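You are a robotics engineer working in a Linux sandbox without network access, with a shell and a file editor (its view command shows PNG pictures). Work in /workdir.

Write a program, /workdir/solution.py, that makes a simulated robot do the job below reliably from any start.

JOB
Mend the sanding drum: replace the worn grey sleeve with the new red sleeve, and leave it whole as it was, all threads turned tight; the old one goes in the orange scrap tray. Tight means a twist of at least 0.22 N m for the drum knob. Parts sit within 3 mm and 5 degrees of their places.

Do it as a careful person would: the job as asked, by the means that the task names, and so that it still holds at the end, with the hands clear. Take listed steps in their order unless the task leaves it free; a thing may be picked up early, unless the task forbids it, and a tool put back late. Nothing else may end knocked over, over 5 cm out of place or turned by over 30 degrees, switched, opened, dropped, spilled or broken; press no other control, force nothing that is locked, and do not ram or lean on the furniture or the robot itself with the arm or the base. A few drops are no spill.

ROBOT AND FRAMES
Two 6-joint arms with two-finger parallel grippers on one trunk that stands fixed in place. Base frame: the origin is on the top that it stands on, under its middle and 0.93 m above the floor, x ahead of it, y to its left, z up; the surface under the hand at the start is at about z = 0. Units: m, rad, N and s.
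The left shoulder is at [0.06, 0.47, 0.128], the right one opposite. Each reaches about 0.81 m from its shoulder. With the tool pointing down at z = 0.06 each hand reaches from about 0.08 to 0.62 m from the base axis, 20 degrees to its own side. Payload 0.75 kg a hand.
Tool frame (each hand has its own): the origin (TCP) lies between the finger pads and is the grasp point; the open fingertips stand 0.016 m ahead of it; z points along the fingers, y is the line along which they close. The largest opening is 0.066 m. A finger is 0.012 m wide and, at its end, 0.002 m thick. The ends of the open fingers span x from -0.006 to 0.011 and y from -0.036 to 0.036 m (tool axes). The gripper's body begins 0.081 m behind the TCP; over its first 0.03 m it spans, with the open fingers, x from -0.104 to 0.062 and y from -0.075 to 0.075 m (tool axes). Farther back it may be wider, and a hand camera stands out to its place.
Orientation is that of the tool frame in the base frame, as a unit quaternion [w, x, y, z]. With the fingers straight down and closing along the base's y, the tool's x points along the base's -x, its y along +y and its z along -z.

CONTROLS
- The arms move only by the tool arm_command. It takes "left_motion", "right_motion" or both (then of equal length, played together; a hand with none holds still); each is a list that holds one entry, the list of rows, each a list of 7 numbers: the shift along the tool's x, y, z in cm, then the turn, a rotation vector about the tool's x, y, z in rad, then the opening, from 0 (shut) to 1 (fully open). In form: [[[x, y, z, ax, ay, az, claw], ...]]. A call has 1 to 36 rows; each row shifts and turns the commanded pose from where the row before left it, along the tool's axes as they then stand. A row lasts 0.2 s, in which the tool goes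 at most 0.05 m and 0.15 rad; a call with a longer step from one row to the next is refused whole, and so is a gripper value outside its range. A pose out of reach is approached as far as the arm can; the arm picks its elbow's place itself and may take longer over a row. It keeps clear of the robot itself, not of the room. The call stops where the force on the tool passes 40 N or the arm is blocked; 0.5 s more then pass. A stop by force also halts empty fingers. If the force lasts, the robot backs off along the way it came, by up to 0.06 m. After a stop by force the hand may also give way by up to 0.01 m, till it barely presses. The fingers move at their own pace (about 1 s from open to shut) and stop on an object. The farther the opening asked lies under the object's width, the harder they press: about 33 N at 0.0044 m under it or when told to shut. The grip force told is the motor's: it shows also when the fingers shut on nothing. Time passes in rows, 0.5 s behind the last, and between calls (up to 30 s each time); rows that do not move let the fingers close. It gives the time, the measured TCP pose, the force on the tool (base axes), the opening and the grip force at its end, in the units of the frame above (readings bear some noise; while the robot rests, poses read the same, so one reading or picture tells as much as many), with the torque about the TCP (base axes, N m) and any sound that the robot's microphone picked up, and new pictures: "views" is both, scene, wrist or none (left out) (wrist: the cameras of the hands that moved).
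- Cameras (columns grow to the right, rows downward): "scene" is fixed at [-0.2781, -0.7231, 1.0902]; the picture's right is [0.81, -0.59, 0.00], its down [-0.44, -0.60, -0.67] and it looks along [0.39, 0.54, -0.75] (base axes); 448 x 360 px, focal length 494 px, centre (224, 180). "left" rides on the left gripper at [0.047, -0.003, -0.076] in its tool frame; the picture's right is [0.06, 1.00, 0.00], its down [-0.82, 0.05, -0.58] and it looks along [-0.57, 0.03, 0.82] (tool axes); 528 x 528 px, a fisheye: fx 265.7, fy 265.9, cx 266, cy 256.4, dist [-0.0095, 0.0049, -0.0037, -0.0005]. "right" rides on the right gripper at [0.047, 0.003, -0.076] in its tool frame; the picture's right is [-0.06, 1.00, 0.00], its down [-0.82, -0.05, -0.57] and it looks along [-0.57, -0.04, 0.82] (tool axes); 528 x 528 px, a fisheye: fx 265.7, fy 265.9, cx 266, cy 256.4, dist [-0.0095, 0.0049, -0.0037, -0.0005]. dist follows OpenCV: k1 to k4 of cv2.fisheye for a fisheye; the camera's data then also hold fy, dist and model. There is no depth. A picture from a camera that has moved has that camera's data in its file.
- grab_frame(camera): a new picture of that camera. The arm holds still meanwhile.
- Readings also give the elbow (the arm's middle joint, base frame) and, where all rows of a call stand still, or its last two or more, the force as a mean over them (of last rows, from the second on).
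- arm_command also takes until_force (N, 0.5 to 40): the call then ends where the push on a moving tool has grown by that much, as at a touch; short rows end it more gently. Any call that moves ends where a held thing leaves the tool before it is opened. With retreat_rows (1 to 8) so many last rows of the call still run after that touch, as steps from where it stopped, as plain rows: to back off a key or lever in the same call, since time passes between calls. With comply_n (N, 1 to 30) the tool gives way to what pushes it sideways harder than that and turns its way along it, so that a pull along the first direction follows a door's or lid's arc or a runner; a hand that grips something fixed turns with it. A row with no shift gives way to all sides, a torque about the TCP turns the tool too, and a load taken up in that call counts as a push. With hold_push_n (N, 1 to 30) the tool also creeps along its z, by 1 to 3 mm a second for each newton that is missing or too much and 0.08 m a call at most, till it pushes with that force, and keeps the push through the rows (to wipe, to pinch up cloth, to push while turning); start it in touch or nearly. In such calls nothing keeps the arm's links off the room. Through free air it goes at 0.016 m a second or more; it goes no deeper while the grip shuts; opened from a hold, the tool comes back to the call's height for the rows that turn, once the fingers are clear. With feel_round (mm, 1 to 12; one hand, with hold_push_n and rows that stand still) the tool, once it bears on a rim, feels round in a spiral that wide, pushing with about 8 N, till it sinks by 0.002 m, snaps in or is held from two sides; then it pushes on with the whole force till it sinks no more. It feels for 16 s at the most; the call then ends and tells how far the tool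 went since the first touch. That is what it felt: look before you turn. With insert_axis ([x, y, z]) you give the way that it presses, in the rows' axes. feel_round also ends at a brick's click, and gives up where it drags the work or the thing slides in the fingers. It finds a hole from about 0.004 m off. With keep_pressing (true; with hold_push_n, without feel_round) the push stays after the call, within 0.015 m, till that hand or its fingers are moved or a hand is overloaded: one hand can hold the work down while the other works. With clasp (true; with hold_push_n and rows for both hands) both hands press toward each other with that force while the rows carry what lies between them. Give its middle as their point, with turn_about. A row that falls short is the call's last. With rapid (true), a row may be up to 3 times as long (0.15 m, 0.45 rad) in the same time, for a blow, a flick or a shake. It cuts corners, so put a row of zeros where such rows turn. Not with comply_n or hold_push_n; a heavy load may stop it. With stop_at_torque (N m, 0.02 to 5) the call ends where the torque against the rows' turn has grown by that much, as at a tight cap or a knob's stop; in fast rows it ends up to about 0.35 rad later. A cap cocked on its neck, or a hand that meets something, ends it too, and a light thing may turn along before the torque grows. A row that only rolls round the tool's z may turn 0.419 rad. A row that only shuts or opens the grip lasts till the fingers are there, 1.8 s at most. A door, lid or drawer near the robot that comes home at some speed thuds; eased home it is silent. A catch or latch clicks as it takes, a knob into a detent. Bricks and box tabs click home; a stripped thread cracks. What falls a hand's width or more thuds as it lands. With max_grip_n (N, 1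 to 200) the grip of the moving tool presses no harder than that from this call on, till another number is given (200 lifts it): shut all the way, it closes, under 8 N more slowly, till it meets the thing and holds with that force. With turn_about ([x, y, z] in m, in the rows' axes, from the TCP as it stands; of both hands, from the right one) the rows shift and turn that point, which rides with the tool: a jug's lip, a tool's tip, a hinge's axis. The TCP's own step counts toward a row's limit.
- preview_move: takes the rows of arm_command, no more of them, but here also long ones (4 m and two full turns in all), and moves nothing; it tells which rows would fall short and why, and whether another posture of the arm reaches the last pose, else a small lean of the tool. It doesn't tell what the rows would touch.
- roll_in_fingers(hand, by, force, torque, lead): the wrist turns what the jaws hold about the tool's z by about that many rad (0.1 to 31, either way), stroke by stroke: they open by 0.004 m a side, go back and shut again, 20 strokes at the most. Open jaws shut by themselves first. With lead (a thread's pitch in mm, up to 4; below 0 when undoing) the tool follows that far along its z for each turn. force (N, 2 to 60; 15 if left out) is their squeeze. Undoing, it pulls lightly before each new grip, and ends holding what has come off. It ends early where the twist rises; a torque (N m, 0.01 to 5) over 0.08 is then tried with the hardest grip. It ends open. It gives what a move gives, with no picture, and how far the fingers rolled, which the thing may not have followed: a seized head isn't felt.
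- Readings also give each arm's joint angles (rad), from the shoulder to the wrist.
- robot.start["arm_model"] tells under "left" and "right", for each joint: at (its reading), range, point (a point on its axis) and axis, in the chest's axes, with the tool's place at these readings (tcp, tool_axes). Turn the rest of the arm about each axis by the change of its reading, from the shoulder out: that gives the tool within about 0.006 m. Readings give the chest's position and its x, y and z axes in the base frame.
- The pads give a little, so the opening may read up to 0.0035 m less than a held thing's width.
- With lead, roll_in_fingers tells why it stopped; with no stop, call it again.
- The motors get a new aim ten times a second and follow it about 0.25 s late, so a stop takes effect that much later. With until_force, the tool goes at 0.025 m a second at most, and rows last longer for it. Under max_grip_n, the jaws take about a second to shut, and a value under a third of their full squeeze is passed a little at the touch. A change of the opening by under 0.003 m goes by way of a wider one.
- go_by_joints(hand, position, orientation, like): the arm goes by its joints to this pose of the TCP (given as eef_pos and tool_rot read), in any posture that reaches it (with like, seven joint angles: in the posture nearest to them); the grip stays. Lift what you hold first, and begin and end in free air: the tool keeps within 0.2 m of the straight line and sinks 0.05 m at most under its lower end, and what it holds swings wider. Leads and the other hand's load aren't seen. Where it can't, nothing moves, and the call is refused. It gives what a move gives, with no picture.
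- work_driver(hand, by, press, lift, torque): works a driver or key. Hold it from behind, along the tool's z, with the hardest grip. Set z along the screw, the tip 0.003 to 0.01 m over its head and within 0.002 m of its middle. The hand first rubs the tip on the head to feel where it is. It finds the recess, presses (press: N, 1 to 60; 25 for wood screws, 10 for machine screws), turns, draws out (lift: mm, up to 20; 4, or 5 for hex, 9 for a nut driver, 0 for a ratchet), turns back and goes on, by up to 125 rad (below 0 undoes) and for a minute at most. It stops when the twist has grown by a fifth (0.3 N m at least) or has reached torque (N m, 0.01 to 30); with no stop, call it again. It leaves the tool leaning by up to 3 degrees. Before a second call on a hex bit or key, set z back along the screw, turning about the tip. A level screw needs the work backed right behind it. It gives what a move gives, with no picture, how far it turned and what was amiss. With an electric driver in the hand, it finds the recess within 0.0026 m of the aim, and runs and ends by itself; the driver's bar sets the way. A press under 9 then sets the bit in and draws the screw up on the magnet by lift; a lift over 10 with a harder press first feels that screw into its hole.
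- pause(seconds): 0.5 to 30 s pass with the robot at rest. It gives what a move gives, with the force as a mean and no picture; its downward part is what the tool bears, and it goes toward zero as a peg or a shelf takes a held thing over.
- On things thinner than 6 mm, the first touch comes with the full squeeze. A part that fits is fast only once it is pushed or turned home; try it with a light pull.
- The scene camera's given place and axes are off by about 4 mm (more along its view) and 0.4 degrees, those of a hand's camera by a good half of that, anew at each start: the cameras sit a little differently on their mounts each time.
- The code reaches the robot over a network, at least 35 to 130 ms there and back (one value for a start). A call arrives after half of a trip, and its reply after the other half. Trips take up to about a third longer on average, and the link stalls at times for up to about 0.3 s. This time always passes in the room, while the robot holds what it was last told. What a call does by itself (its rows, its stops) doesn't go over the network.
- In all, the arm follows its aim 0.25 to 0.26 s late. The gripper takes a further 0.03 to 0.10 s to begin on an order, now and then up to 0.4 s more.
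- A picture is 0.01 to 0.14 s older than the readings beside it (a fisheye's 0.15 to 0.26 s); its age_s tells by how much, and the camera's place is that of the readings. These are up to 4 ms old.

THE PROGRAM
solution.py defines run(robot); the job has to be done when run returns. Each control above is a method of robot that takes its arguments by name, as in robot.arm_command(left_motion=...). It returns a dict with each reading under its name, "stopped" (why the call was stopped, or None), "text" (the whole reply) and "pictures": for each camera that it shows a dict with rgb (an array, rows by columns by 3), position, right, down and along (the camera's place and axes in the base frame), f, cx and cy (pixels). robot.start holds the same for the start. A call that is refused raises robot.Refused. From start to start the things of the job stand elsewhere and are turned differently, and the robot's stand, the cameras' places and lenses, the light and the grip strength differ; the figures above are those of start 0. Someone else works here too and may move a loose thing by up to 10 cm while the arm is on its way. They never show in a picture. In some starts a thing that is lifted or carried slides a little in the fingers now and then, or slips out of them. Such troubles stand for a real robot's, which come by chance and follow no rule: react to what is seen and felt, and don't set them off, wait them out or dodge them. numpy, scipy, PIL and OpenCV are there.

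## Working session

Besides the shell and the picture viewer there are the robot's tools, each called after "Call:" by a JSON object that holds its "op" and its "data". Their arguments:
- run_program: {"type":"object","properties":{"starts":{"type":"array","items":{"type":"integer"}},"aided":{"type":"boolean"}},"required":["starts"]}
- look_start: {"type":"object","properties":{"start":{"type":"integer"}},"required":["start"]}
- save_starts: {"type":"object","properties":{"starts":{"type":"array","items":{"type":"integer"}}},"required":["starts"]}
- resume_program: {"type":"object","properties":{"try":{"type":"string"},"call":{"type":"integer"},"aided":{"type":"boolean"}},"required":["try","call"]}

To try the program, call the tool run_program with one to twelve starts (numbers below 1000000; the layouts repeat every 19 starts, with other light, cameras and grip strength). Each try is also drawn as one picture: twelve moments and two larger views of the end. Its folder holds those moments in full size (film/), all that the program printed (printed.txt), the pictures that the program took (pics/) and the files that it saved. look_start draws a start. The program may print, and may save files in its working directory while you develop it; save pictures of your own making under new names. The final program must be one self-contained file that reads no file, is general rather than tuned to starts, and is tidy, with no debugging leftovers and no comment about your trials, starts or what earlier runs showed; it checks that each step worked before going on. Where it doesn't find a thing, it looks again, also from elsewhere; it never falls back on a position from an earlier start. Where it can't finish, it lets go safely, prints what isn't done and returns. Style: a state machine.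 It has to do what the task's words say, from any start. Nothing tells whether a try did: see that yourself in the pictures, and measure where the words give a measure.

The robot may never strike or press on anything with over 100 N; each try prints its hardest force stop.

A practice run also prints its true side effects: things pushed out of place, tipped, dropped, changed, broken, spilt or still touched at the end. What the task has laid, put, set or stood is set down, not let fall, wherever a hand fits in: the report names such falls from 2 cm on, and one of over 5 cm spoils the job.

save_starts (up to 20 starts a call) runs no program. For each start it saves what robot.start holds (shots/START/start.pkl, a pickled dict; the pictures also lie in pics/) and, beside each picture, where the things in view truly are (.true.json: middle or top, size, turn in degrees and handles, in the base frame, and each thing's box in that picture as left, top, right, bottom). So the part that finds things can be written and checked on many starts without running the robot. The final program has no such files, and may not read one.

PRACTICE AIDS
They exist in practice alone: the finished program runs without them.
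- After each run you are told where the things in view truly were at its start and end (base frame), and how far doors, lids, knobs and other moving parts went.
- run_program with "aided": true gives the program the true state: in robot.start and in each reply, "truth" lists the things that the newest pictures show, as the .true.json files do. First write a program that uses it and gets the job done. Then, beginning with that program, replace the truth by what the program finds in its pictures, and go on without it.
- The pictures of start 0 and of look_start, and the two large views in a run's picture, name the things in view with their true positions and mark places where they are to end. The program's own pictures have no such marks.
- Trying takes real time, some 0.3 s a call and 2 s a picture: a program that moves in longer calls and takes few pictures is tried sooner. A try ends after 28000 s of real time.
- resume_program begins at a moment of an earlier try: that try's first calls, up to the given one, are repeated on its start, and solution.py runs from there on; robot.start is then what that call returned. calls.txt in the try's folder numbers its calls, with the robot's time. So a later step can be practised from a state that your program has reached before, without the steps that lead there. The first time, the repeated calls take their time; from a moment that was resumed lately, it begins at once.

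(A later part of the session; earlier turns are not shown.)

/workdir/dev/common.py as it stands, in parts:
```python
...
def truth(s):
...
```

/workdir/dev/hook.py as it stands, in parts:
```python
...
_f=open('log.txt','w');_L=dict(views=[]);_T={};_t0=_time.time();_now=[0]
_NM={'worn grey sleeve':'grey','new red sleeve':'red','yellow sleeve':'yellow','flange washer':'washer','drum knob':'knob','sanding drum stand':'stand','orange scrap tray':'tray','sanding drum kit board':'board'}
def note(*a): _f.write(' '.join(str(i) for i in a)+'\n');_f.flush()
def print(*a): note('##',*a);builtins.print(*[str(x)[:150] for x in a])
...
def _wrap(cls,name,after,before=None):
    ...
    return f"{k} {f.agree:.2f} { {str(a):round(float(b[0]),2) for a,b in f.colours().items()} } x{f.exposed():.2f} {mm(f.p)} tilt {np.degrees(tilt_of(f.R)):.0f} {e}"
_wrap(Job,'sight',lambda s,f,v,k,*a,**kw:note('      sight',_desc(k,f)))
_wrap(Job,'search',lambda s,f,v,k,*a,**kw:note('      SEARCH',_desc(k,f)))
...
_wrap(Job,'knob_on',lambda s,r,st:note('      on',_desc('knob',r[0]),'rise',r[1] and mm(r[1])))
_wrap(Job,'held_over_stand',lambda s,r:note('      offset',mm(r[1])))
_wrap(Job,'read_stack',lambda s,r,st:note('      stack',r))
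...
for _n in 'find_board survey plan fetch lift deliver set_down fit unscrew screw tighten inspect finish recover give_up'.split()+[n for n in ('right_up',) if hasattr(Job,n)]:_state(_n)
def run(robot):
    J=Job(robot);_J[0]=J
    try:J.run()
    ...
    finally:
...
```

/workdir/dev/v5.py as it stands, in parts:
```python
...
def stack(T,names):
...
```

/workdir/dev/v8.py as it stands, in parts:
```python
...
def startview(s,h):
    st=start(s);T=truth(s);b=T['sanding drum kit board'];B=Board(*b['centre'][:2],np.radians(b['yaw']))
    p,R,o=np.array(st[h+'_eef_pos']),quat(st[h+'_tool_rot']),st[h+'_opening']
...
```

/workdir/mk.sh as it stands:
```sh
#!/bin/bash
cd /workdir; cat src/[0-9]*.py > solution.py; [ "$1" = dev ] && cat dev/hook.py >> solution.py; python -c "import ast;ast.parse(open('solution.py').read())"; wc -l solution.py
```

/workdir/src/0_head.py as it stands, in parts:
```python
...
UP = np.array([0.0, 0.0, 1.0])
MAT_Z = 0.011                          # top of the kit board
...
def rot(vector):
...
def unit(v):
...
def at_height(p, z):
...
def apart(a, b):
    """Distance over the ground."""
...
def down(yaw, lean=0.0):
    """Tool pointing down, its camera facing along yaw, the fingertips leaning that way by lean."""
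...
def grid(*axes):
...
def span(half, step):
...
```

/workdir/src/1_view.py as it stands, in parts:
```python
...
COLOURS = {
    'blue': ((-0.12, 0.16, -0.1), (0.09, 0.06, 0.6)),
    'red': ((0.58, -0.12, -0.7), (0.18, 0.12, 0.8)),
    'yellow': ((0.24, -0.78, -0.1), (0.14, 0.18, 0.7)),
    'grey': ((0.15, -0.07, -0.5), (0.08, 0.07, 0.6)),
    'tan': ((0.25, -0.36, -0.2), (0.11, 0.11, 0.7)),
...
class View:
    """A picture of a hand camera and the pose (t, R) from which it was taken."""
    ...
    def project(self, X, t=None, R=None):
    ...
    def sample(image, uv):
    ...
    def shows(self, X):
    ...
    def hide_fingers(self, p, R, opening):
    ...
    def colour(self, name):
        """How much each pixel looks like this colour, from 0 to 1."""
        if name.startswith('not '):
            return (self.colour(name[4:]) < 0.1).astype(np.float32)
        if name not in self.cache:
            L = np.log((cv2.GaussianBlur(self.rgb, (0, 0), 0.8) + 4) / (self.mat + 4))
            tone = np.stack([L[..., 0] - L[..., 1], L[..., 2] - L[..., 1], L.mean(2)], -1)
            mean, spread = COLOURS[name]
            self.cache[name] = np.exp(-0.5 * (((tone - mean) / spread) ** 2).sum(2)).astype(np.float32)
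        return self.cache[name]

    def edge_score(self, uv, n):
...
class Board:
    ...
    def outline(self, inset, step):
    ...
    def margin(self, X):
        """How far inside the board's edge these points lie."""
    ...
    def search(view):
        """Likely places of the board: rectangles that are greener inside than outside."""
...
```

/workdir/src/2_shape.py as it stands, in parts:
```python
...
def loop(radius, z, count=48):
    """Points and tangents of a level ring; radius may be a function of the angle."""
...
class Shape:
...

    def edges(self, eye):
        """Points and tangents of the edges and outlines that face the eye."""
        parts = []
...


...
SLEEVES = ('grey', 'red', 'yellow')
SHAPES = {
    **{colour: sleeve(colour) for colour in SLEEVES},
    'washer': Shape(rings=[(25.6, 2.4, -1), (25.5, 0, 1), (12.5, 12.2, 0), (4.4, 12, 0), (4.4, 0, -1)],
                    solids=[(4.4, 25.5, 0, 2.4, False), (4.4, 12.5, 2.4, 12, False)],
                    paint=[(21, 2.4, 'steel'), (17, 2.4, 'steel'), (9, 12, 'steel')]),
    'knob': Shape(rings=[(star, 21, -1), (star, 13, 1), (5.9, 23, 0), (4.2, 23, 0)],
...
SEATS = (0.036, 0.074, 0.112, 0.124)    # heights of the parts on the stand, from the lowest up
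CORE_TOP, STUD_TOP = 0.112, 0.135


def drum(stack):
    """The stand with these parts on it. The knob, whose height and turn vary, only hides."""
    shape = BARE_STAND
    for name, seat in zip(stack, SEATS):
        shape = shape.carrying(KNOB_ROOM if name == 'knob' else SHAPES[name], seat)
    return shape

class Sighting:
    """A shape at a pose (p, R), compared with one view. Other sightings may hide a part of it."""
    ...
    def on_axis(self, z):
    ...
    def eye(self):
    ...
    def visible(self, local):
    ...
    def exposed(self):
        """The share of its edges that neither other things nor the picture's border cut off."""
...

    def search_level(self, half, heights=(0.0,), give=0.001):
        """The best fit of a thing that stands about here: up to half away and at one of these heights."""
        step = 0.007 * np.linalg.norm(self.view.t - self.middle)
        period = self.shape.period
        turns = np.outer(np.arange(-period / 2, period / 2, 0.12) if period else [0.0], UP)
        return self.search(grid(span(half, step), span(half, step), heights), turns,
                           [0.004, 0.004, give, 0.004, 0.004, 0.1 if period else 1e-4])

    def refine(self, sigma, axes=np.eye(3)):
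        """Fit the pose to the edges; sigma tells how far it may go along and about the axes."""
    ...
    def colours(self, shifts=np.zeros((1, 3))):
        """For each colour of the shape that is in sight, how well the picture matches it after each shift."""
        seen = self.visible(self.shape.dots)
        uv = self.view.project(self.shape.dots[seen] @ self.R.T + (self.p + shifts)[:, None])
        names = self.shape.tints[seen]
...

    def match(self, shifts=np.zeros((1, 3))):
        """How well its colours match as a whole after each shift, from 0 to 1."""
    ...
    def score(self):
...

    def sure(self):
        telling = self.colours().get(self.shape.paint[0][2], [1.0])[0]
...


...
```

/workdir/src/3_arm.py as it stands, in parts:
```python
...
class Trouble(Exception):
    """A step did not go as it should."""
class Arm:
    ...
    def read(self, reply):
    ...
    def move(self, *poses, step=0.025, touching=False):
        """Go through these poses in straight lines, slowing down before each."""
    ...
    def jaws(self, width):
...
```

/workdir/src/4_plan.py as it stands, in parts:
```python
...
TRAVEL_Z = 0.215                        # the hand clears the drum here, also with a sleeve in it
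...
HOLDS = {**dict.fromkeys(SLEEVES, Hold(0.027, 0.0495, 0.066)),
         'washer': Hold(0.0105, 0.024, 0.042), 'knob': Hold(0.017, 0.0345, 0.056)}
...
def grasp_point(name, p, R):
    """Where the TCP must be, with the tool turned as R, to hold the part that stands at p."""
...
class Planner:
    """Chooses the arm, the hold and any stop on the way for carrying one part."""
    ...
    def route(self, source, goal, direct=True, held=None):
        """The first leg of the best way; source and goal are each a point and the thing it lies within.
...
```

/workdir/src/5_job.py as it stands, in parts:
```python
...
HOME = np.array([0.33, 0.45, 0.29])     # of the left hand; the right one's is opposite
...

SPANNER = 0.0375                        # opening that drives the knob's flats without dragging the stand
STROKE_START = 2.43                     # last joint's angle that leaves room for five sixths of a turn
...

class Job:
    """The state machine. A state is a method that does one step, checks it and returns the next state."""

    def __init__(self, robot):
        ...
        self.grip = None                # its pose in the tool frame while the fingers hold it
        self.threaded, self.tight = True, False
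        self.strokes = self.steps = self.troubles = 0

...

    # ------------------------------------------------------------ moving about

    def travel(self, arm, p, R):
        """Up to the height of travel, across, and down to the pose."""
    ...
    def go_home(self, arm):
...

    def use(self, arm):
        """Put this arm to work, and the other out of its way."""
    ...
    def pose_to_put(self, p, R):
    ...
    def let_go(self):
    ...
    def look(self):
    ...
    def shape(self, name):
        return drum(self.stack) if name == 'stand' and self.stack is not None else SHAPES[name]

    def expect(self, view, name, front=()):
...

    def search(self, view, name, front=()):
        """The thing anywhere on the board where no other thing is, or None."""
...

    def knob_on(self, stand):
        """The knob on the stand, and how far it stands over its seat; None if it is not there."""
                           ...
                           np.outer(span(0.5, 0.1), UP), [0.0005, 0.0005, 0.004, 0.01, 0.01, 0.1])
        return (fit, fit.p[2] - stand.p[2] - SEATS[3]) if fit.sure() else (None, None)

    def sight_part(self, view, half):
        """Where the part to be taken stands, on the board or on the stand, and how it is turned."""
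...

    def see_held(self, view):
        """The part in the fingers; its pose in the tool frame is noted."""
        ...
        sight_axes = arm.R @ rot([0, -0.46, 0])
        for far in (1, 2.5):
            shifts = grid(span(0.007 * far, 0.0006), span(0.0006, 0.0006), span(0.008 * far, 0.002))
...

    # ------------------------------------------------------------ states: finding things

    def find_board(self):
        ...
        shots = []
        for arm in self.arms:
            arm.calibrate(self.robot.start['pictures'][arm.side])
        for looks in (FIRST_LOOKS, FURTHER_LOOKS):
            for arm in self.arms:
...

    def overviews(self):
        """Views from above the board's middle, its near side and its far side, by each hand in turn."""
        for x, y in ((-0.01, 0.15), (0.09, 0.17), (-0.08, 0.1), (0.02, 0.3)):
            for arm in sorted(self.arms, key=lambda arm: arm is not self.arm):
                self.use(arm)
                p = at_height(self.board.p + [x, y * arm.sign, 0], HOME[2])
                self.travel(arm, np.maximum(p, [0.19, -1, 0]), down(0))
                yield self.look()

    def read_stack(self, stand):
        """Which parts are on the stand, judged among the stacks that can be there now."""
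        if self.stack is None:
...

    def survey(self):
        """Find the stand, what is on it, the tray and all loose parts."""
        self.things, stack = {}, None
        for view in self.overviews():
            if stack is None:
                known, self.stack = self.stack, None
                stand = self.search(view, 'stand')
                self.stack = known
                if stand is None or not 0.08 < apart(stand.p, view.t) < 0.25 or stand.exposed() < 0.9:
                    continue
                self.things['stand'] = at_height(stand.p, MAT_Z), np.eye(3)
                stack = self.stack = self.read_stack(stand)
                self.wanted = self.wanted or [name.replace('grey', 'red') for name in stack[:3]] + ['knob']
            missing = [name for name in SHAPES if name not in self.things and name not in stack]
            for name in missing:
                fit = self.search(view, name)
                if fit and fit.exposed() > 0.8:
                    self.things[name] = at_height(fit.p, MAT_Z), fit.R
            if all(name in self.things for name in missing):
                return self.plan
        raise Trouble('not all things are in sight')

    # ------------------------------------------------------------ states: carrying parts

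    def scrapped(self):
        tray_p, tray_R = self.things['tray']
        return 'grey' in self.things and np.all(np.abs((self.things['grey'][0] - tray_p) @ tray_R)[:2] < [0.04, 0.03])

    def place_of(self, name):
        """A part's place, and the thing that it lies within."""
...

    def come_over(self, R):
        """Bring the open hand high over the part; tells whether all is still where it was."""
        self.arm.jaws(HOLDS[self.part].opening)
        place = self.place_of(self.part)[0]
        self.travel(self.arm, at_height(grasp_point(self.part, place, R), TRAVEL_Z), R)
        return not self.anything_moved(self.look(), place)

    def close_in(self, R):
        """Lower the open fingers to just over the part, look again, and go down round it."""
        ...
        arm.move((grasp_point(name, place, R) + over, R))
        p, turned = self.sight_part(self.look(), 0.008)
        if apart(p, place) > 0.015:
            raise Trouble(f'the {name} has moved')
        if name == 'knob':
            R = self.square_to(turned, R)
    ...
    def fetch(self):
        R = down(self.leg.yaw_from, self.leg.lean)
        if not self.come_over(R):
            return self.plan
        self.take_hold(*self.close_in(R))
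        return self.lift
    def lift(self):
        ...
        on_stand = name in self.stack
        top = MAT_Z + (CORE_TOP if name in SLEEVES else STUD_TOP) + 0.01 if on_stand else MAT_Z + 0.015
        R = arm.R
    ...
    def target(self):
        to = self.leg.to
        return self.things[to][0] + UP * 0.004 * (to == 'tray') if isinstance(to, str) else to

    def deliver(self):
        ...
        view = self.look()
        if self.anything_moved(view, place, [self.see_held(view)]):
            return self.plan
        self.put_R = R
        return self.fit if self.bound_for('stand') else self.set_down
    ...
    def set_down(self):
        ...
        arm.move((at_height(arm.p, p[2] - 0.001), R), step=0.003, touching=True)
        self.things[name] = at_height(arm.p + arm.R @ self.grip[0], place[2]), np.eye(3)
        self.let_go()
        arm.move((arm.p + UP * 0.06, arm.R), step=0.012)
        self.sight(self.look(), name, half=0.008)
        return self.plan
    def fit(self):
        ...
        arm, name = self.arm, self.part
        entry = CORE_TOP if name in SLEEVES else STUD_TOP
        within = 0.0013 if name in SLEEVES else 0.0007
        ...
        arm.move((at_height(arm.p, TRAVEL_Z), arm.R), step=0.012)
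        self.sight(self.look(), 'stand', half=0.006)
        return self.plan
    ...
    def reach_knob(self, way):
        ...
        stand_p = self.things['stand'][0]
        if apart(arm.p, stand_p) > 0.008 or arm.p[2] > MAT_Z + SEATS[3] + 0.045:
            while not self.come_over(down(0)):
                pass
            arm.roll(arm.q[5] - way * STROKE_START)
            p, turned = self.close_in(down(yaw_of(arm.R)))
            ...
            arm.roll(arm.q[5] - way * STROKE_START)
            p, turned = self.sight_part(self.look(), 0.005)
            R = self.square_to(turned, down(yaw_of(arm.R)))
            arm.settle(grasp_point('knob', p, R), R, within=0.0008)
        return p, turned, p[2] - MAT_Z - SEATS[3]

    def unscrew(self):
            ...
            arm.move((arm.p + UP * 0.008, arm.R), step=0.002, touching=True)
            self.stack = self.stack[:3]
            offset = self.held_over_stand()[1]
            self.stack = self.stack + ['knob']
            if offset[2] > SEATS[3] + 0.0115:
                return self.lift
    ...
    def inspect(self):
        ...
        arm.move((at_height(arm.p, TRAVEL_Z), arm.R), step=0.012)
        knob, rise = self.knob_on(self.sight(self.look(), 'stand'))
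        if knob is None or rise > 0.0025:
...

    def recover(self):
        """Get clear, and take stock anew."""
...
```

```bash
cd /workdir/dev && cat > c1.py <<'E'
from v8 import *
def tone(V,X):
    L=np.log((cv2.GaussianBlur(V.rgb,(0,0),.8)+4)/(V.mat+4));T=np.stack([L[...,0]-L[...,1],L[...,2]-L[...,1],L.mean(2)],-1).astype(np.float32)
    return V.sample(T,V.project(X))
def rep(V,k,p,beh,tag):
    S=Sighting(V,SHAPES[k],p,behind=beh).search_level(.005)
    D=np.concatenate([loop(25.7,z,48)[0]/1000 for z in(12,19,26)]);e=S.eye();n=unit(D*[1,1,0]);f=(n*unit(e-D)).sum(1)*38e-3/np.linalg.norm(e)*266
    vis=S.visible(D);o=[]
    for lo,hi in((2,5),(5,8),(8,14),(14,99)):
        m=vis&(f>lo)&(f<=hi)
        o.append(f"{m.sum():3d} {np.median(tone(V,D[m]+S.p),0).round(2)}" if m.sum()>2 else ' -')
    print(tag,k,f'{S.agree:.2f}',' | '.join(f'{x:24s}' for x in o))
L=log(15)
for i in [0,1,12,21,26,27,32,33]+list(range(34,len(L['views']))):
    v=L['views'][i];V=View(v['pic']);V.t,V.R,V.mat=v['t'],v['R'],v['mat'];V.hide_fingers(v['p'],v['Rt'],v['open'])
    beh=[Sighting(V,SHAPES['stand'],[.273,.0105,MAT_Z])]
    for k,p,i0 in(('red',(.209,.155,.011),0),('yellow',(.2095,.261,.011),26),('grey',(.268,-.175,.015),32)):
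        if i>=i0 and i<46 and Sighting(V,SHAPES[k],p,behind=beh).exposed()>.6:rep(V,k,np.array(p),beh,f'{i}{v["h"][0]}')
for s in range(19):
  if "sanding drum kit board" not in truth(s):continue
  for h in('left','right'):
    V,B,T=startview(s,h)
    if V.n<150:continue
    beh=[Sighting(V,SHAPES['stand'],at_height(T['sanding drum stand']['centre'],MAT_Z))];p=at_height(T['new red sleeve']['centre'],MAT_Z)
    if Sighting(V,SHAPES['red'],p,behind=beh).exposed()>.6:rep(V,'red',p,beh,f's{s}{h[0]}')
E
python c1.py | sort -k2,2 -s; python show.py 15 32,33,34,35,38,40 "(60,20,460,400)" 1.3
```

```text
32r grey 0.92  12 [ 0.38 -0.18 -0.4 ]  |  24 [ 0.22 -0.05 -0.49]  |   3 [ 0.2  -0.04 -0.31]  |  -                      
33l grey 0.81   6 [ 0.59 -0.33 -0.45]  |   9 [ 0.62 -0.31 -0.73]  |  18 [ 0.33 -0.1  -0.61]  |  30 [ 0.25 -0.06 -0.57] 
34l grey 0.80   6 [ 0.56 -0.25 -0.54]  |  12 [ 0.46 -0.18 -0.61]  |  34 [ 0.29 -0.07 -0.62]  |   8 [ 0.29 -0.07 -0.54] 
35r grey 0.74  42 [ 0.33 -0.14 -0.52]  |  -                       |  -                       |  -                      
36r grey 0.86  28 [ 0.51 -0.28 -0.9 ]  |  20 [ 0.46 -0.22 -1.13]  |  -                       |  -                      
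38l grey 0.81  12 [ 0.57 -0.28 -0.5 ]  |   7 [ 0.55 -0.28 -0.74]  |  34 [ 0.27 -0.07 -0.53]  |  10 [ 0.25 -0.06 -0.57] 
40r grey 0.75  39 [ 0.37 -0.16 -0.54]  |  -                       |  -                       |  -                      
41l grey 0.81   6 [ 0.57 -0.27 -0.53]  |  12 [ 0.48 -0.2  -0.62]  |  34 [ 0.29 -0.07 -0.65]  |   8 [ 0.29 -0.07 -0.57] 
43r grey 0.87  18 [ 0.48 -0.24 -0.77]  |  30 [ 0.45 -0.22 -1.09]  |  -                       |  -                      
44r grey 0.76  12 [ 0.51 -0.27 -0.57]  |  18 [ 0.3  -0.09 -0.58]  |  27 [ 0.22 -0.05 -0.58]  |  -                      
0r red 0.80   9 [ 0.4  -0.06 -0.77]  |  12 [ 0.57 -0.09 -0.82]  |  39 [ 0.65 -0.13 -0.98]  |  -                      
1l red 0.68   6 [ 0.37 -0.06 -0.56]  |  12 [ 0.51 -0.08 -0.75]  |  33 [ 0.61 -0.11 -1.  ]  |   6 [ 0.6  -0.12 -0.95] 
12l red 0.75  37 [ 0.47 -0.13 -0.79]  |  -                       |  -                       |  -                      
21l red 0.67   8 [ 0.39 -0.07 -0.38]  |  10 [ 0.53 -0.1  -1.01]  |  39 [ 0.61 -0.12 -0.98]  |  -                      
26l red 0.96   4 [ 0.4  -0.05 -0.47]  |  -                       |  12 [ 0.58 -0.08 -0.52]  |  39 [ 0.63 -0.09 -0.46] 
27r red 0.85   6 [ 0.38 -0.08 -0.62]  |  11 [ 0.55 -0.07 -0.59]  |  27 [ 0.63 -0.11 -1.03]  |  13 [ 0.6  -0.13 -0.97] 
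33l red 0.52  19 [ 0.28 -0.15 -0.01]  |  -                       |  -                       |  -                      
34l red 0.57  18 [ 0.28 -0.17 -0.4 ]  |  -                       |  -                       |  -                      
35r red 0.76   9 [ 0.42 -0.06 -0.76]  |  12 [ 0.58 -0.08 -0.79]  |  39 [ 0.64 -0.12 -0.98]  |  -                      
38l red 0.59  -                       |  -                       |  -                       |  -                      
39r red 0.91  12 [ 0.44 -0.08 -0.57]  |  12 [ 0.59 -0.09 -0.7 ]  |  27 [ 0.65 -0.09 -0.73]  |  -                      
40r red 0.74   9 [ 0.4  -0.06 -0.85]  |  12 [ 0.59 -0.09 -0.8 ]  |  39 [ 0.65 -0.12 -1.  ]  |  -                      
41l red 0.60  19 [ 0.25 -0.12 -0.56]  |  -                       |  -                       |  -                      
44r red 0.66  12 [ 0.38 -0.07 -0.58]  |  12 [ 0.56 -0.08 -0.74]  |  36 [ 0.63 -0.1  -0.89]  |  -                      
45r red 0.90  12 [ 0.43 -0.08 -0.61]  |  15 [ 0.58 -0.09 -0.42]  |  24 [ 0.65 -0.09 -0.77]  |  -                      
s0l red 0.75  15 [ 0.46 -0.1  -0.47]  |  24 [ 0.61 -0.11 -1.02]  |  15 [ 0.7  -0.11 -1.03]  |  -                      
s2l red 0.70  42 [ 0.42 -0.12 -0.35]  |  -                       |  -                       |  -                      
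s2r red 0.81  12 [ 0.38 -0.05 -0.51]  |  12 [ 0.58 -0.09 -0.77]  |  39 [ 0.66 -0.12 -0.96]  |  -                      
s3r red 0.85  12 [ 0.38 -0.06 -0.43]  |  12 [ 0.59 -0.1  -0.74]  |  33 [ 0.67 -0.14 -0.96]  |  -                      
s4l red 0.75  22 [ 0.44 -0.1  -0.44]  |  26 [ 0.55 -0.1  -0.33]  |  -                       |  -                      
s4r red 0.75   9 [ 0.35 -0.07 -0.25]  |  12 [ 0.49 -0.1  -0.68]  |  39 [ 0.64 -0.11 -0.87]  |  -                      
s5r red 0.82  12 [ 0.34 -0.05 -0.3 ]  |  10 [ 0.52 -0.09 -0.34]  |  41 [ 0.67 -0.13 -0.92]  |  -                      
s6l red 0.84  12 [ 0.38 -0.05 -0.46]  |  12 [ 0.58 -0.09 -0.69]  |  39 [ 0.71 -0.11 -0.91]  |  -                      
s7l red 0.61  30 [ 0.27 -0.12 -0.65]  |  -                       |  -                       |  -                      
s7r red 0.77   9 [ 0.38 -0.07 -0.83]  |  12 [ 0.54 -0.09 -0.79]  |  39 [ 0.64 -0.11 -0.95]  |  -                      
s9l red 0.76  36 [ 0.47 -0.22 -1.  ]  |  -                       |  -                       |  -                      
s10l red 0.79  22 [ 0.42 -0.1  -0.34]  |  29 [ 0.57 -0.1  -0.45]  |  -                       |  -                      
s10r red 0.76  11 [ 0.4  -0.08 -0.86]  |  10 [ 0.58 -0.11 -0.75]  |  39 [ 0.64 -0.13 -0.94]  |  -                      
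s11l red 0.66  45 [ 0.46 -0.17 -0.98]  |  -                       |  -                       |  -                      
s13l red 0.58  -                       |  -                       |  -                       |  -                      
s13r red 0.77  12 [ 0.42 -0.08 -0.53]  |  12 [ 0.61 -0.11 -0.75]  |  36 [ 0.68 -0.14 -0.96]  |  -                      
s14l red 0.72  18 [ 0.48 -0.11 -0.81]  |  30 [ 0.64 -0.14 -1.07]  |  -                       |  -                      
s15l red 0.67  19 [ 0.37 -0.11 -0.31]  |  33 [ 0.52 -0.1  -0.55]  |  -                       |  -                      
s15r red 0.80   8 [ 0.4  -0.06 -0.34]  |  10 [ 0.55 -0.1  -1.02]  |  42 [ 0.62 -0.11 -0.81]  |  -                      
s16l red 0.61  -                       |  -                       |  -                       |  -                      
s16r red 0.70  12 [ 0.39 -0.08 -0.59]  |  15 [ 0.56 -0.1  -0.64]  |  32 [ 0.68 -0.14 -1.01]  |  -                      
s17l red 0.72  42 [ 0.45 -0.11 -0.46]  |  -                       |  -                       |  -                      
s17r red 0.77  12 [ 0.39 -0.06 -0.43]  |  10 [ 0.54 -0.1  -0.97]  |  37 [ 0.68 -0.11 -0.95]  |   4 [ 0.74 -0.12 -0.96] 
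s18l red 0.71  27 [ 0.47 -0.14 -0.87]  |  21 [ 0.59 -0.14 -1.04]  |  -                       |  -                      
26l yellow 0.86  14 [ 0.18 -0.42  0.13]  |  24 [ 0.21 -0.57  0.14]  |  -                       |  -                      
33l yellow 0.68  12 [ 0.17 -0.36 -0.22]  |  14 [ 0.21 -0.58 -0.32]  |  31 [ 0.23 -0.67 -0.36]  |  -                      
34l yellow 0.53  39 [ 0.2  -0.38 -0.62]  |  -                       |  -                       |  -                      
38l yellow 0.60  18 [ 0.19 -0.43 -0.27]  |  33 [ 0.22 -0.62 -0.38]  |  -                       |  -                      
39r yellow 0.78   9 [ 0.17 -0.33  0.08]  |   6 [ 0.21 -0.48 -0.27]  |  15 [ 0.25 -0.65 -0.65]  |  33 [ 0.25 -0.74 -0.45] 
41l yellow 0.55  36 [ 0.19 -0.37 -0.6 ]  |  -                       |  -                       |  -                      
44r yellow 0.79  12 [ 0.17 -0.37 -0.19]  |   9 [ 0.22 -0.55  0.02]  |  35 [ 0.24 -0.72 -0.6 ]  |   7 [ 0.24 -0.79 -0.52] 
45r yellow 0.80   6 [ 0.17 -0.38 -0.22]  |   6 [ 0.21 -0.5  -0.26]  |  18 [ 0.24 -0.66 -0.35]  |  30 [ 0.25 -0.74 -0.46] 
```

View /workdir/dev/z.png

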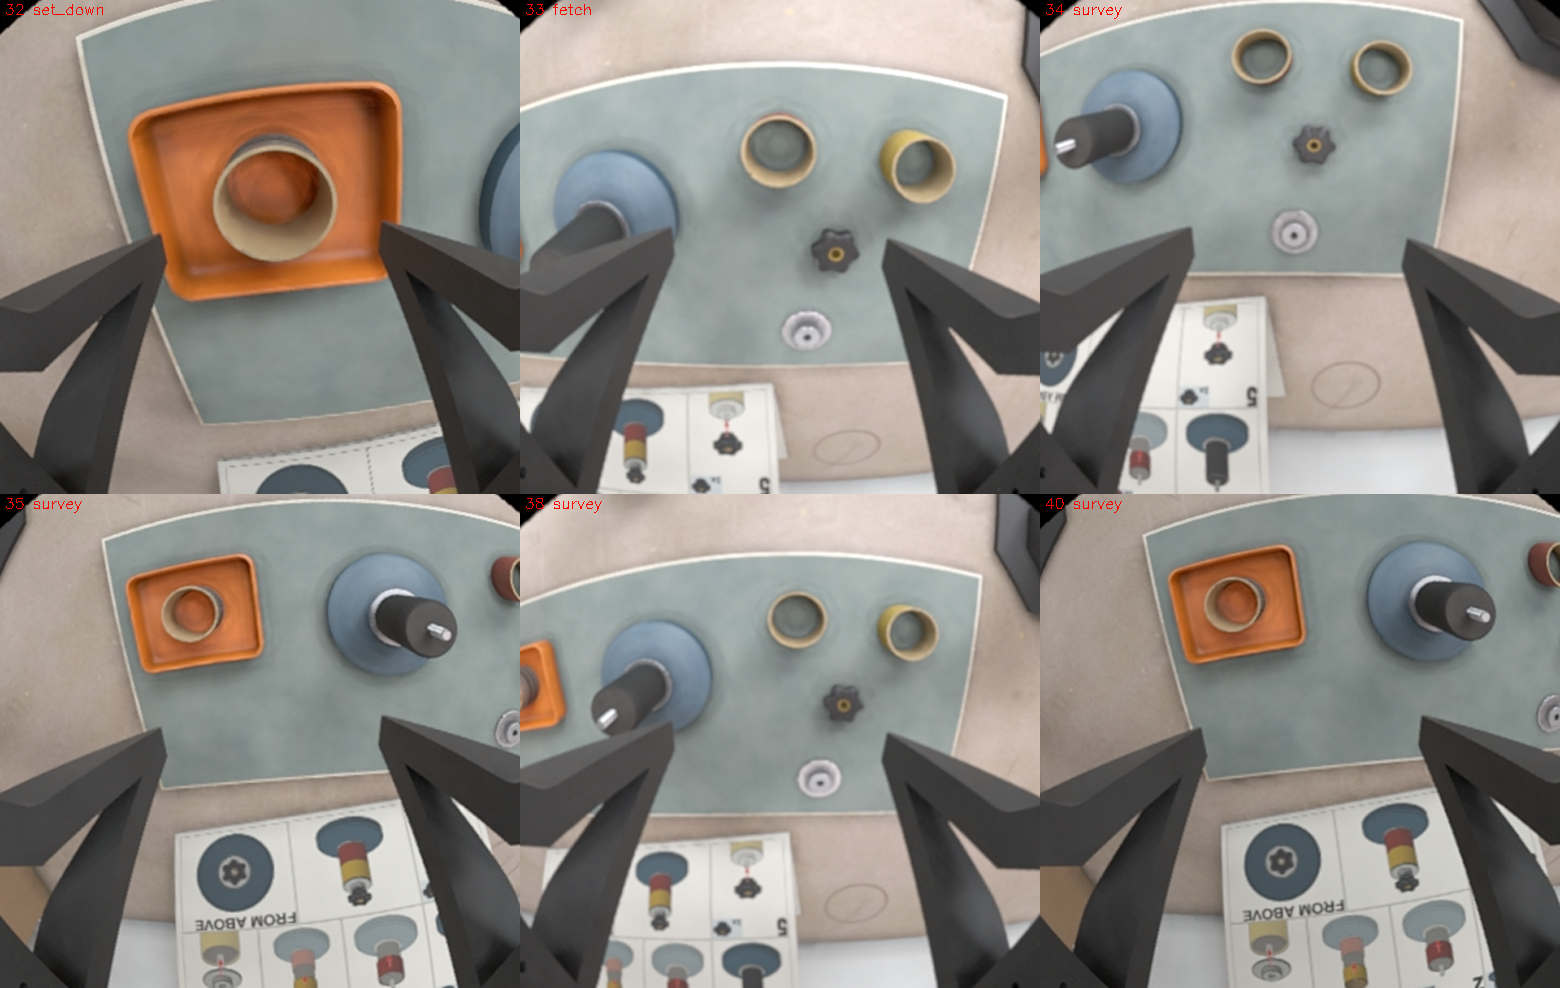

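```bash
cd /workdir && cp -r src /tmp/src_v1 && python - <<'E'
import re
def sub(f,a,b,n=1):
    s=open(f).read();assert s.count(a)>=1,(f,a);open(f,'w').write(s.replace(a,b) if n==0 else s.replace(a,b,n))
f='src/1_view.py'
sub(f,"'red': ((0.58, -0.12, -0.7), (0.18, 0.12, 0.8))","'red': ((0.63, -0.11, -0.75), (0.14, 0.1, 0.7))")
sub(f,"'yellow': ((0.24, -0.78, -0.1), (0.14, 0.18, 0.7))","'yellow': ((0.24, -0.72, -0.25), (0.1, 0.19, 0.7))")
sub(f,"'grey': ((0.15, -0.07, -0.5), (0.08, 0.07, 0.6))","'grey': ((0.19, -0.07, -0.5), (0.1, 0.07, 0.6))")
sub(f,"""        if name not in self.cache:
            L = np.log((cv2.GaussianBlur(self.rgb, (0, 0), 0.8) + 4) / (self.mat + 4))
            tone = np.stack([L[..., 0] - L[..., 1], L[..., 2] - L[..., 1], L.mean(2)], -1)
            mean, spread = COLOURS[name]
            self.cache[name] = np.exp(-0.5 * (((tone - mean) / spread) ** 2).sum(2)).astype(np.float32)
        return self.cache[name]
""","""        if 'tone' not in self.cache:
            r, g, b = cv2.split(np.log((cv2.GaussianBlur(self.rgb, (0, 0), 0.8) + 4) / (self.mat + 4)))
            self.cache['tone'] = r - g, b - g, (r + g + b) / 3
        if name not in self.cache:
            off = sum(((tone - mean) / spread) ** 2 for tone, mean, spread in zip(self.cache['tone'], *COLOURS[name]))
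            self.cache[name] = np.exp(-0.5 * off).astype(np.float32)
        return self.cache[name]
""")
sub(f,"""        if name.startswith('not '):
            return (self.colour(name[4:]) < 0.1).astype(np.float32)
""","""        if name.startswith('not '):
            return self.cache.setdefault(name, (self.colour(name[4:]) < 0.1).astype(np.float32))
""")
f='src/2_shape.py'
sub(f,"""    def edges(self, eye):
        \"\"\"Points and tangents of the edges""","""    def slivers(self, eye):
        \"\"\"Which dots of paint lie on a sleeve's wall that is seen too steeply to show its colour.\"\"\"
        sight = eye - self.dots
        breadth = (unit(self.dots * [1, 1, 0]) * sight).sum(1) / (sight * sight).sum(1)
        return np.isin(self.tints, SLEEVES) & (breadth < 0.7)

    def edges(self, eye):
        \"\"\"Points and tangents of the edges""")
sub(f,"seen = self.visible(self.shape.dots)\n","seen = self.visible(self.shape.dots) & ~self.shape.slivers(self.eye())\n")
sub(f,"""    def search_level(self, half, heights=(0.0,), give=0.001):
        \"\"\"The best fit of a thing that stands about here: up to half away and at one of these heights.\"\"\"
        step = 0.007 * np.linalg.norm(self.view.t - self.middle)
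        period = self.shape.period
        turns = np.outer(np.arange(-period / 2, period / 2, 0.12) if period else [0.0], UP)
        return self.search(grid(span(half, step), span(half, step), heights), turns,
                           [0.004, 0.004, give, 0.004, 0.004, 0.1 if period else 1e-4])
""","""    def search_level(self, half, heights=(0.0,), turn=np.pi):
        \"\"\"The best fit of a thing that rests about here: up to half away, at one of the heights, and turned.\"\"\"
        step = 0.007 * np.linalg.norm(self.view.t - self.middle)
        turn = min(turn, self.shape.period / 2)
        return self.search(grid(span(half, step), span(half, step), heights), np.outer(span(turn, 0.12), UP),
                           [0.004, 0.004, 0.001, 0.004, 0.004, 0.1 if turn else 1e-4])
""")
E
./mk.sh; cd dev; cat > c2.py <<'E'
from v8 import *
L=log(15);print(len(L['views']))
POS=dict(red=((.209,.155,.011),0),yellow=((.2095,.261,.011),26),grey=((.268,-.175,.015),32),washer=((.394,.194,.011),20),knob=((.2925,.207,.011),14),tray=((.2684,-.175,.011),0))
for i in [0,1,12,21,26,27,32,33]+list(range(34,46)):
    v=L['views'][i];V=View(v['pic']);V.t,V.R,V.mat=v['t'],v['R'],v['mat'];V.hide_fingers(v['p'],v['Rt'],v['open'])
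    beh=[Sighting(V,SHAPES['stand'],[.273,.0105,MAT_Z])];o=[];t0=time.time()
    for k,(p,i0) in POS.items():
        R=rot(UP*np.radians(-88)) if k=='tray' else np.eye(3)
        S=Sighting(V,SHAPES[k],p,R,beh)
        if i>=i0 and S.exposed()>.6:
            f=S.search_level(.006,turn=.5 if k=='knob' else .12)
            q=np.array(p)+[.0,.06*(1 if k in('tray','grey','red') else -1),0]+[.03,0,0]
            g=Sighting(V,SHAPES[k],q,R,beh).search_level(.006,turn=.5 if k=='knob' else .12)
            o.append(f"{k[:3]} {f.agree:.2f}/"+'/'.join(f'{c[0]:.2f}' for c in f.colours().values())+f" ({g.agree:.2f}/{g.match()[0]:.2f})")
    print(i,round(time.time()-t0,1),' | '.join(o))
E
python c2.py
```

```text
1419 solution.py
108
0 0.3 red 0.80/0.87/0.45 (0.20/0.01) | tra 0.98/0.55/0.83 (0.33/0.44)
1 0.4 red 0.68/0.86/0.50 (0.14/0.01) | tra 0.97/0.72/0.65 (0.30/0.42)
12 0.2 red 0.75/0.58 (0.07/0.01)
21 0.8 red 0.67/0.87/0.52 (0.14/0.01) | kno 0.82/0.66/0.50 (0.13/0.03) | tra 0.98/0.70/0.65 (0.26/0.42)
26 0.7 red 0.96/0.80/0.67 (0.26/0.01) | yel 0.86/0.63/0.76 (0.26/0.01) | was 0.75/0.85 (0.32/0.20) | kno 0.87/0.85/0.64 (0.00/0.00)
27 0.7 red 0.85/0.87/0.51 (0.39/0.02) | kno 0.94/0.75/0.49 (0.11/0.03) | tra 0.97/0.62/0.68 (0.41/0.38)
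32 0.3 gre 0.92/0.84/0.43 (0.25/0.02) | tra 0.77/0.25/1.00 (0.29/0.38)
33 0.7 red 0.52/0.63 (0.29/0.01) | yel 0.68/0.83/0.68 (0.26/0.01) | gre 0.80/0.54/0.40 (0.48/0.03) | was 0.88/0.91 (0.22/0.16) | kno 0.99/0.67/0.57 (0.08/0.04) | tra 0.90/0.64/0.63 (0.33/0.38)
34 0.6 red 0.57/0.55 (0.25/0.01) | yel 0.53/0.56 (0.27/0.01) | gre 0.80/0.50/0.35 (0.62/0.01) | was 0.90/0.88 (0.15/0.16) | kno 0.93/0.56/0.45 (0.09/0.03)
35 0.9 red 0.76/0.88/0.46 (0.49/0.02) | gre 0.74/0.41 (0.39/0.01) | was 0.85/0.87 (0.00/0.00) | kno 0.88/0.61/0.33 (0.23/0.03) | tra 0.97/0.50/0.82 (0.35/0.35)
36 0.5 gre 0.86/0.17 (0.35/0.01) | was 0.86/0.70 (0.13/0.18) | tra 0.88/0.54/1.00 (0.37/0.34)
37 0.5 was 1.00/0.84 (0.11/0.18) | kno 0.71/0.40/0.19 (0.06/0.03)
38 1.1 red 0.55/0.42 (0.26/0.11) | yel 0.60/0.78/0.61 (0.30/0.01) | gre 0.81/0.60/0.40 (0.49/0.05) | was 0.96/0.86 (0.17/0.14) | kno 0.86/0.66/0.43 (0.06/0.04) | tra 0.93/0.52/0.60 (0.35/0.35)
39 0.7 red 0.91/0.87/0.57 (0.35/0.02) | yel 0.78/0.78/0.70 (0.30/0.02) | was 0.89/0.93 (0.21/0.20) | kno 0.93/0.69/0.56 (0.11/0.04)
40 1.0 red 0.74/0.88/0.44 (0.47/0.02) | gre 0.75/0.37 (0.39/0.02) | was 0.87/0.84 (0.09/0.15) | kno 0.93/0.58/0.37 (0.16/0.03) | tra 0.97/0.49/0.78 (0.35/0.33)
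41 0.9 red 0.60/0.54 (0.24/0.01) | yel 0.55/0.55 (0.29/0.01) | gre 0.81/0.51/0.34 (0.52/0.02) | was 0.87/0.90 (0.13/0.15) | kno 0.87/0.57/0.47 (0.03/0.03)
42 0.5 was 1.00/0.86 (0.12/0.18) | kno 0.73/0.34/0.19 (0.06/0.03)
43 0.6 gre 0.87/0.18 (0.37/0.01) | was 0.87/0.71 (0.12/0.18) | tra 0.84/0.54/0.99 (0.41/0.35)
44 0.8 red 0.66/0.87/0.51 (0.47/0.01) | yel 0.79/0.84/0.70 (0.42/0.02) | gre 0.76/0.80/0.44 (0.41/0.03) | kno 0.86/0.56/0.41 (0.34/0.04) | tra 0.88/0.65/0.94 (0.32/0.32)
45 0.8 red 0.90/0.86/0.55 (0.37/0.02) | yel 0.80/0.78/0.72 (0.32/0.01) | was 0.92/0.93 (0.20/0.20) | kno 0.97/0.69/0.56 (0.09/0.04)
```

```bash
cd /workdir && python - <<'E'
def sub(f,a,b,n=1):
    s=open(f).read();assert s.count(a)>=1,(f,a);open(f,'w').write(s.replace(a,b) if n==0 else s.replace(a,b,n))
def cut(f,a,b,new):
    s=open(f).read();i=s.index(a);j=s.index(b,i) if b else len(s);open(f,'w').write(s[:i]+new+s[j:])
f='src/2_shape.py'
cut(f,"    def sure(self):",None,'''    def sure(self, least=0.92):
        telling = self.colours().get(self.shape.paint[0][2], [1.0])[0]
        return self.agree > least / 2 and self.score() > least and self.match()[0] > 0.15 and telling > 0.2


def find(view, shape, spots, behind=(), R=np.eye(3)):
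    """Sightings of a shape near any of the spots, the best first: by colour, then by outline."""
    shifts = grid(span(0.018, 0.006), span(0.018, 0.006), [0.0])
    tiles = [Sighting(view, shape, p, R, behind) for p in spots[view.shows(spots)]]
    tiles = [tile for tile in tiles if tile.telling()]
    if not tiles:
        return []
    places = np.concatenate([tile.p + shifts for tile in tiles])
    scores = np.concatenate([tile.match(shifts) for tile in tiles])
    fits = []
    while len(fits) < 5 and scores.max() > max([0.1] + [fit.match()[0] / 2 for fit in fits if fit.sure()]):
        best = places[scores.argmax()]
        scores[apart(places, best) < 0.03] = 0
        fits.append(Sighting(view, shape, best, R, behind).search_level(0.016))
    fits = [fit for fit in fits if fit.exposed() > 0.75 and fit.telling() and fit.sure(1.15)]
    return sorted(fits, key=lambda fit: -fit.score())
''')
f='src/5_job.py'
cut(f,"SPANNER =","class Job",'''SPANNER = 0.0362                        # opening that drives the knob's flats without dragging the stand
STROKE_START = 2.43                     # last joint's angle that leaves room for five sixths of a turn
LOOSE_RISE = 0.0056                     # the knob stands this far over its seat in its last turn of thread
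TIGHT_PEAK, TIGHT_LASTING = 0.6, 0.28   # twist read as the wrist stops, and after the pads have settled
MOST_TROUBLES = 20


''')
cut(f,"        self.threaded, self.tight","    # ------------------------------------------------------------ moving about",'''        self.put_R = None               # how the tool is turned to put it down
        self.tight = False
        self.strokes = self.steps = self.troubles = 0
        self.failures = Trouble, robot.Refused, ValueError

    def run(self):
        state = self.find_board
        while state:
            try:
                state = state()
            except self.failures as trouble:
                print(f'Trouble in {state.__name__}: {trouble}')
                self.troubles += 1
                state = self.recover if self.troubles <= MOST_TROUBLES else self.give_up

''')
cut(f,"    def search(self, view, name","    def knob_on",'''    def in_tray(self, p):
        tray_p, tray_R = self.things.get('tray', (UP * np.nan, np.eye(3)))
        return bool(np.all(np.abs((p - tray_p) @ tray_R)[:2] < [0.04, 0.03]))

    def ground(self, p):
        """The point under p on the board or on the table."""
        return at_height(p, MAT_Z * (self.board.margin(p) > 0))

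    def note(self, name, p, R):
        floor = self.things['tray'][0][2] + TRAY_FLOOR if name != 'tray' and self.in_tray(p) else self.ground(p)[2]
        self.things[name] = at_height(p, floor), rot(UP * np.arctan2(R[1, 0], R[0, 0]))

    def search(self, view, name, front, beyond):
        """The thing anywhere on the board, or so far beyond it, where no other thing is; or None."""
        behind = self.expect(view, name, front).behind
        taken = [(p, 0.07 if key == 'stand' else 0.035) for key, (p, _) in self.things.items()
                 if 'tray' not in (key, name)]
        spots = np.array([self.ground(p) for p in self.board.spots(0.035, -beyond)])
        for fit in find(view, SHAPES[name], spots, behind):
            if all(apart(fit.p, p) > room for p, room in taken):
                self.note(name, fit.p, fit.R)
                return fit
        return None

    def track(self, view, name, front=(), heights=(0.0,)):
        """The thing at about its last place, which is noted anew; if it is gone it is forgotten."""
        expected = self.expect(view, name, front)
        fit = expected.search_level(0.006, heights, turn=0.12)
        if not fit.sure(1.15) or apart(fit.p, expected.p) > 0.005:
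            fit = max(fit, expected.search_level(0.016, heights, turn=0.5), key=Sighting.score)
        if not fit.sure():
            del self.things[name]
            return None
        self.note(name, fit.p, fit.R)
        return fit

    def sight(self, view, name, front=(), heights=(0.0,)):
        fit = self.track(view, name, front, heights)
        if fit is None:
            raise Trouble(f'the {name} is not where it was')
        return fit

    def look_round(self, view, near, front=()):
        """See that the things around a point are still in their places."""
        for name, (p, _) in list(self.things.items()):
            if apart(p, near) < 0.2 and self.expect(view, name, front).exposed() > 0.7:
                self.sight(view, name, front)

''')
sub(f,"return (fit, fit.p[2] - stand.p[2] - SEATS[3]) if fit.sure() else (None, None)","return (fit, fit.p[2] - self.things['stand'][0][2] - SEATS[3]) if fit.sure() else (None, None)")
cut(f,"    def sight_part","    def see_held",'''    def sight_part(self, view):
        """Where the part to be taken stands, on the board or on the stand, and how it is turned."""
        if self.part not in self.stack:
            fit = self.sight(view, self.part)
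            return at_height(fit.p, self.things[self.part][0][2]), fit.R
        stand = self.sight(view, 'stand')
        seat = at_height(stand.on_axis(SEATS[self.stack.index(self.part)]), self.place_of(self.part)[0][2])
        if self.part != 'knob':
            return seat, np.eye(3)
        knob, rise = self.knob_on(stand)
        if knob is None:
            raise Trouble('the knob is not on the stand')
        return seat + UP * rise, knob.R

''')
cut(f,"        for far in (1, 2.5):","    # ------------------------------------------------------------ states: finding",'''        sigma = [0.004, 0.001, 0.004, 0.02, 0.15, 0.1 if shape.period else 1e-4]
        fit = Sighting(view, shape, guess.p, guess.R).refine(sigma, arm.R)
        for far, enough in ((1, 0.9), (2.5, 0.62)):
            if fit.agree < enough:
                shifts = grid(span(0.007 * far, 0.0006), span(0.0006, 0.0006), span(0.008 * far, 0.002))
                turns = np.outer(span(0.24 * far, 0.06), arm.R[:, 1])
                other = guess.search(shifts @ sight_axes.T, turns, sigma, arm.R)
                fit = other if other.agree > fit.agree + 0.04 else fit
        if fit.agree < 0.62:
            raise Trouble(f'the {self.part} does not sit right in the fingers')
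        self.grip = (fit.p - arm.p) @ arm.R, arm.R.T @ fit.R
        return fit

    def held_over_stand(self, heights=(0.0,)):
        """The stand, and where the held part's underside is from the middle of the stand's foot."""
        view = self.look()
        held = self.see_held(view)
        stand = self.sight(view, 'stand', [held], heights)
        height = held.p[2] - stand.p[2]
        return stand, held.p - stand.on_axis(height) + UP * height

''')
cut(f,"    def overviews","    def read_stack",'''    def overviews(self):
        """Views from several places above the board, by each hand in turn or by the one that holds a part."""
        for x, y in ((-0.01, 0.15), (0.09, 0.17), (-0.08, 0.1), (0.02, 0.3), (0.0, 0.02)):
            for arm in [self.arm] if self.grip else sorted(self.arms, key=lambda arm: arm is not self.arm):
                self.use(arm)
                p = np.maximum(self.board.p + [x, y * arm.sign, 0], [0.19, -1, HOME[2]])
                self.travel(arm, p, down(0, self.leg.lean if self.grip else 0))
                view = self.look()
                yield view, [self.see_held(view)] if self.grip else []

''')
cut(f,"    def survey","    def place_of",'''    def survey(self):
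        """Find the stand, what is on it, the tray and all loose parts."""
        stack_read = bool(self.grip)
        for count, (view, front) in enumerate(self.overviews()):
            for name in list(self.things):
                if name != 'stand' and self.expect(view, name, front).exposed() > 0.7:
                    self.track(view, name, front)
            beyond = 0.01 if count < 2 else 0.1
            self.things.pop('stand', None) if not stack_read else None
            stand = 'stand' not in self.things and self.search(view, 'stand', front, beyond)
            if not stack_read and stand and 0.11 < apart(stand.p, view.t) < 0.25 and stand.exposed() > 0.9:
                self.stack, stack_read = self.read_stack(stand), True
                self.wanted = self.wanted or [name.replace('grey', 'red') for name in self.stack[:3]] + ['knob']
            if stack_read:
                placed = self.stack + [self.part] * bool(self.grip)
                self.things = {name: pose for name, pose in self.things.items() if name not in placed}
                missing = [name for name in SHAPES if name not in [*self.things, *placed]]
                if all([self.search(view, name, front, beyond) for name in missing]):
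                    return self.plan
        raise Trouble('not all things are in sight')

    # ------------------------------------------------------------ states: carrying parts

    def scrapped(self):
        return 'grey' in self.things and self.in_tray(self.things['grey'][0])

''')
cut(f,"    def come_over","    def close_in",'''    def come_over(self, R):
        """Bring the open hand high over the part, and see that all is still where it was."""
        self.arm.jaws(HOLDS[self.part].opening)
        place = self.place_of(self.part)[0]
        self.travel(self.arm, at_height(grasp_point(self.part, place, R), TRAVEL_Z), R)
        self.look_round(self.look(), place)

''')
sub(f,"self.sight_part(self.look(), 0.008)\n        if apart(p, place) > 0.015:\n            raise Trouble(f'the {name} has moved')\n","self.sight_part(self.look())\n")
sub(f,"""        if not self.come_over(R):
            return self.plan
""","        self.come_over(R)\n")
sub(f,"top = MAT_Z + (CORE_TOP if name in SLEEVES else STUD_TOP) + 0.01 if on_stand else MAT_Z + 0.015","top = self.things['stand'][0][2] + entry_of(name) + 0.01 if on_stand else self.things[name][0][2] + 0.015")
sub(f,"entry = CORE_TOP if name in SLEEVES else STUD_TOP","entry = entry_of(name)")
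sub(f,"UP * 0.004 * (to == 'tray')","UP * TRAY_FLOOR * (to == 'tray')")
sub(f,"""        if self.anything_moved(view, place, [self.see_held(view)]):
            return self.plan
""","        self.look_round(view, place, [self.see_held(view)])\n")
sub(f,"self.things[name] = at_height(arm.p + arm.R @ self.grip[0], place[2]), np.eye(3)","self.note(name, arm.p + arm.R @ self.grip[0], arm.R @ self.grip[1])")
sub(f,"self.sight(self.look(), name, half=0.008)","self.sight(self.look(), name)")
sub(f,"self.sight(self.look(), 'stand', half=0.006)","self.sight(self.look(), 'stand')")
sub(f,"""arm.p[2] > MAT_Z + SEATS[3] + 0.045:
            while not self.come_over(down(0)):
                pass
""","""arm.p[2] > stand_p[2] + SEATS[3] + 0.045:
            self.come_over(down(0))
""")
sub(f,"self.sight_part(self.look(), 0.005)","self.sight_part(self.look())")
sub(f,"return p, turned, p[2] - MAT_Z - SEATS[3]","return p, turned, p[2] - stand_p[2] - SEATS[3]")
sub(f,"""            self.stack = self.stack[:3]
            offset = self.held_over_stand()[1]
            self.stack = self.stack + ['knob']
""","""            offset = self.held_over_stand(heights=(0, 0.004, 0.008))[1]
""")
sub(f,"""        return drum(self.stack) if name == 'stand' and self.stack is not None else SHAPES[name]
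""","""        if name != 'stand' or self.stack is None:
            return SHAPES[name]
        return drum([part for part in self.stack if not (self.grip and part == self.part == 'knob')])
""")
sub(f,"        for view in self.overviews():\n            if min(","        for view, _ in self.overviews():\n            if min(")
cut(f,"    def recover","def run(robot)",'''    def still_holding(self):
        try:
            return bool(self.grip and self.see_held(self.look()))
        except Trouble:
            return False

    def get_clear(self):
        """Let go of all but a part that is being carried, and go straight up."""
        arm = self.arm
        if self.part and (self.part in self.stack or not self.still_holding()):
            self.let_go()
        arm.move((at_height(arm.p, max(arm.p[2], TRAVEL_Z)), arm.R), step=0.008)

    def recover(self):
        """Get clear, and take stock anew."""
        if self.board is None:
            return self.find_board
        self.get_clear()
        return self.survey

    def put_aside(self):
        if self.grip:
            here = self.ground(self.arm.p), None
            planner = Planner(self.arms, self.board, self.things, self.part)
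            self.leg = planner.route(here, here, False, (self.arm, self.leg.lean))
            p, self.put_R = self.pose_to_put(self.leg.to, down(self.leg.yaw_to, self.leg.lean))
            self.travel(self.arm, at_height(p, TRAVEL_Z), self.put_R)
            self.set_down()

    def give_up(self):
        """Put down what is held, get the hands clear and tell what is left to do."""
        for step in (self.get_clear, self.put_aside, self.go_home_all):
            try:
                step()
            except self.failures as trouble:
                print(f'Trouble in {step.__name__}: {trouble}')
        stack = self.stack or []
        left = [f'put the {name} on the drum' for name in self.wanted or ['red'] if name not in stack]
        left += ['tighten the knob'] * (not self.tight) + ['put the grey in the tray'] * (not self.scrapped())
        print('Not done:', '; '.join(left) or 'the last check')


''')
sub(f,"""        for arm in self.arms:
            self.go_home(arm)
        print('Done""","""        self.go_home_all()
        print('Done""")
sub(f,"    def use(self, arm):","""    def go_home_all(self):
        for arm in sorted(self.arms, key=lambda arm: arm is not self.arm):
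            self.go_home(arm)

    def use(self, arm):""")
f='src/2_shape.py'
sub(f,"CORE_TOP, STUD_TOP = 0.112, 0.135\n\n","""CORE_TOP, STUD_TOP = 0.112, 0.135
TRAY_FLOOR = 0.004


def entry_of(name):
    \"\"\"The height on the stand at which a part begins to slide on.\"\"\"
    return CORE_TOP if name in SLEEVES else STUD_TOP

""")
sub('dev/hook.py',"_wrap(Job,'sight',","_wrap(Job,'track',")
sub('dev/hook.py',"lambda s,r:note('      offset'","lambda s,r,**k:note('      offset'")
E
grep -n "things.pop('stand'" src/5_job.py; ./mk.sh dev
```

```text
261:            self.things.pop('stand', None) if not stack_read else None
1539 solution.py
```

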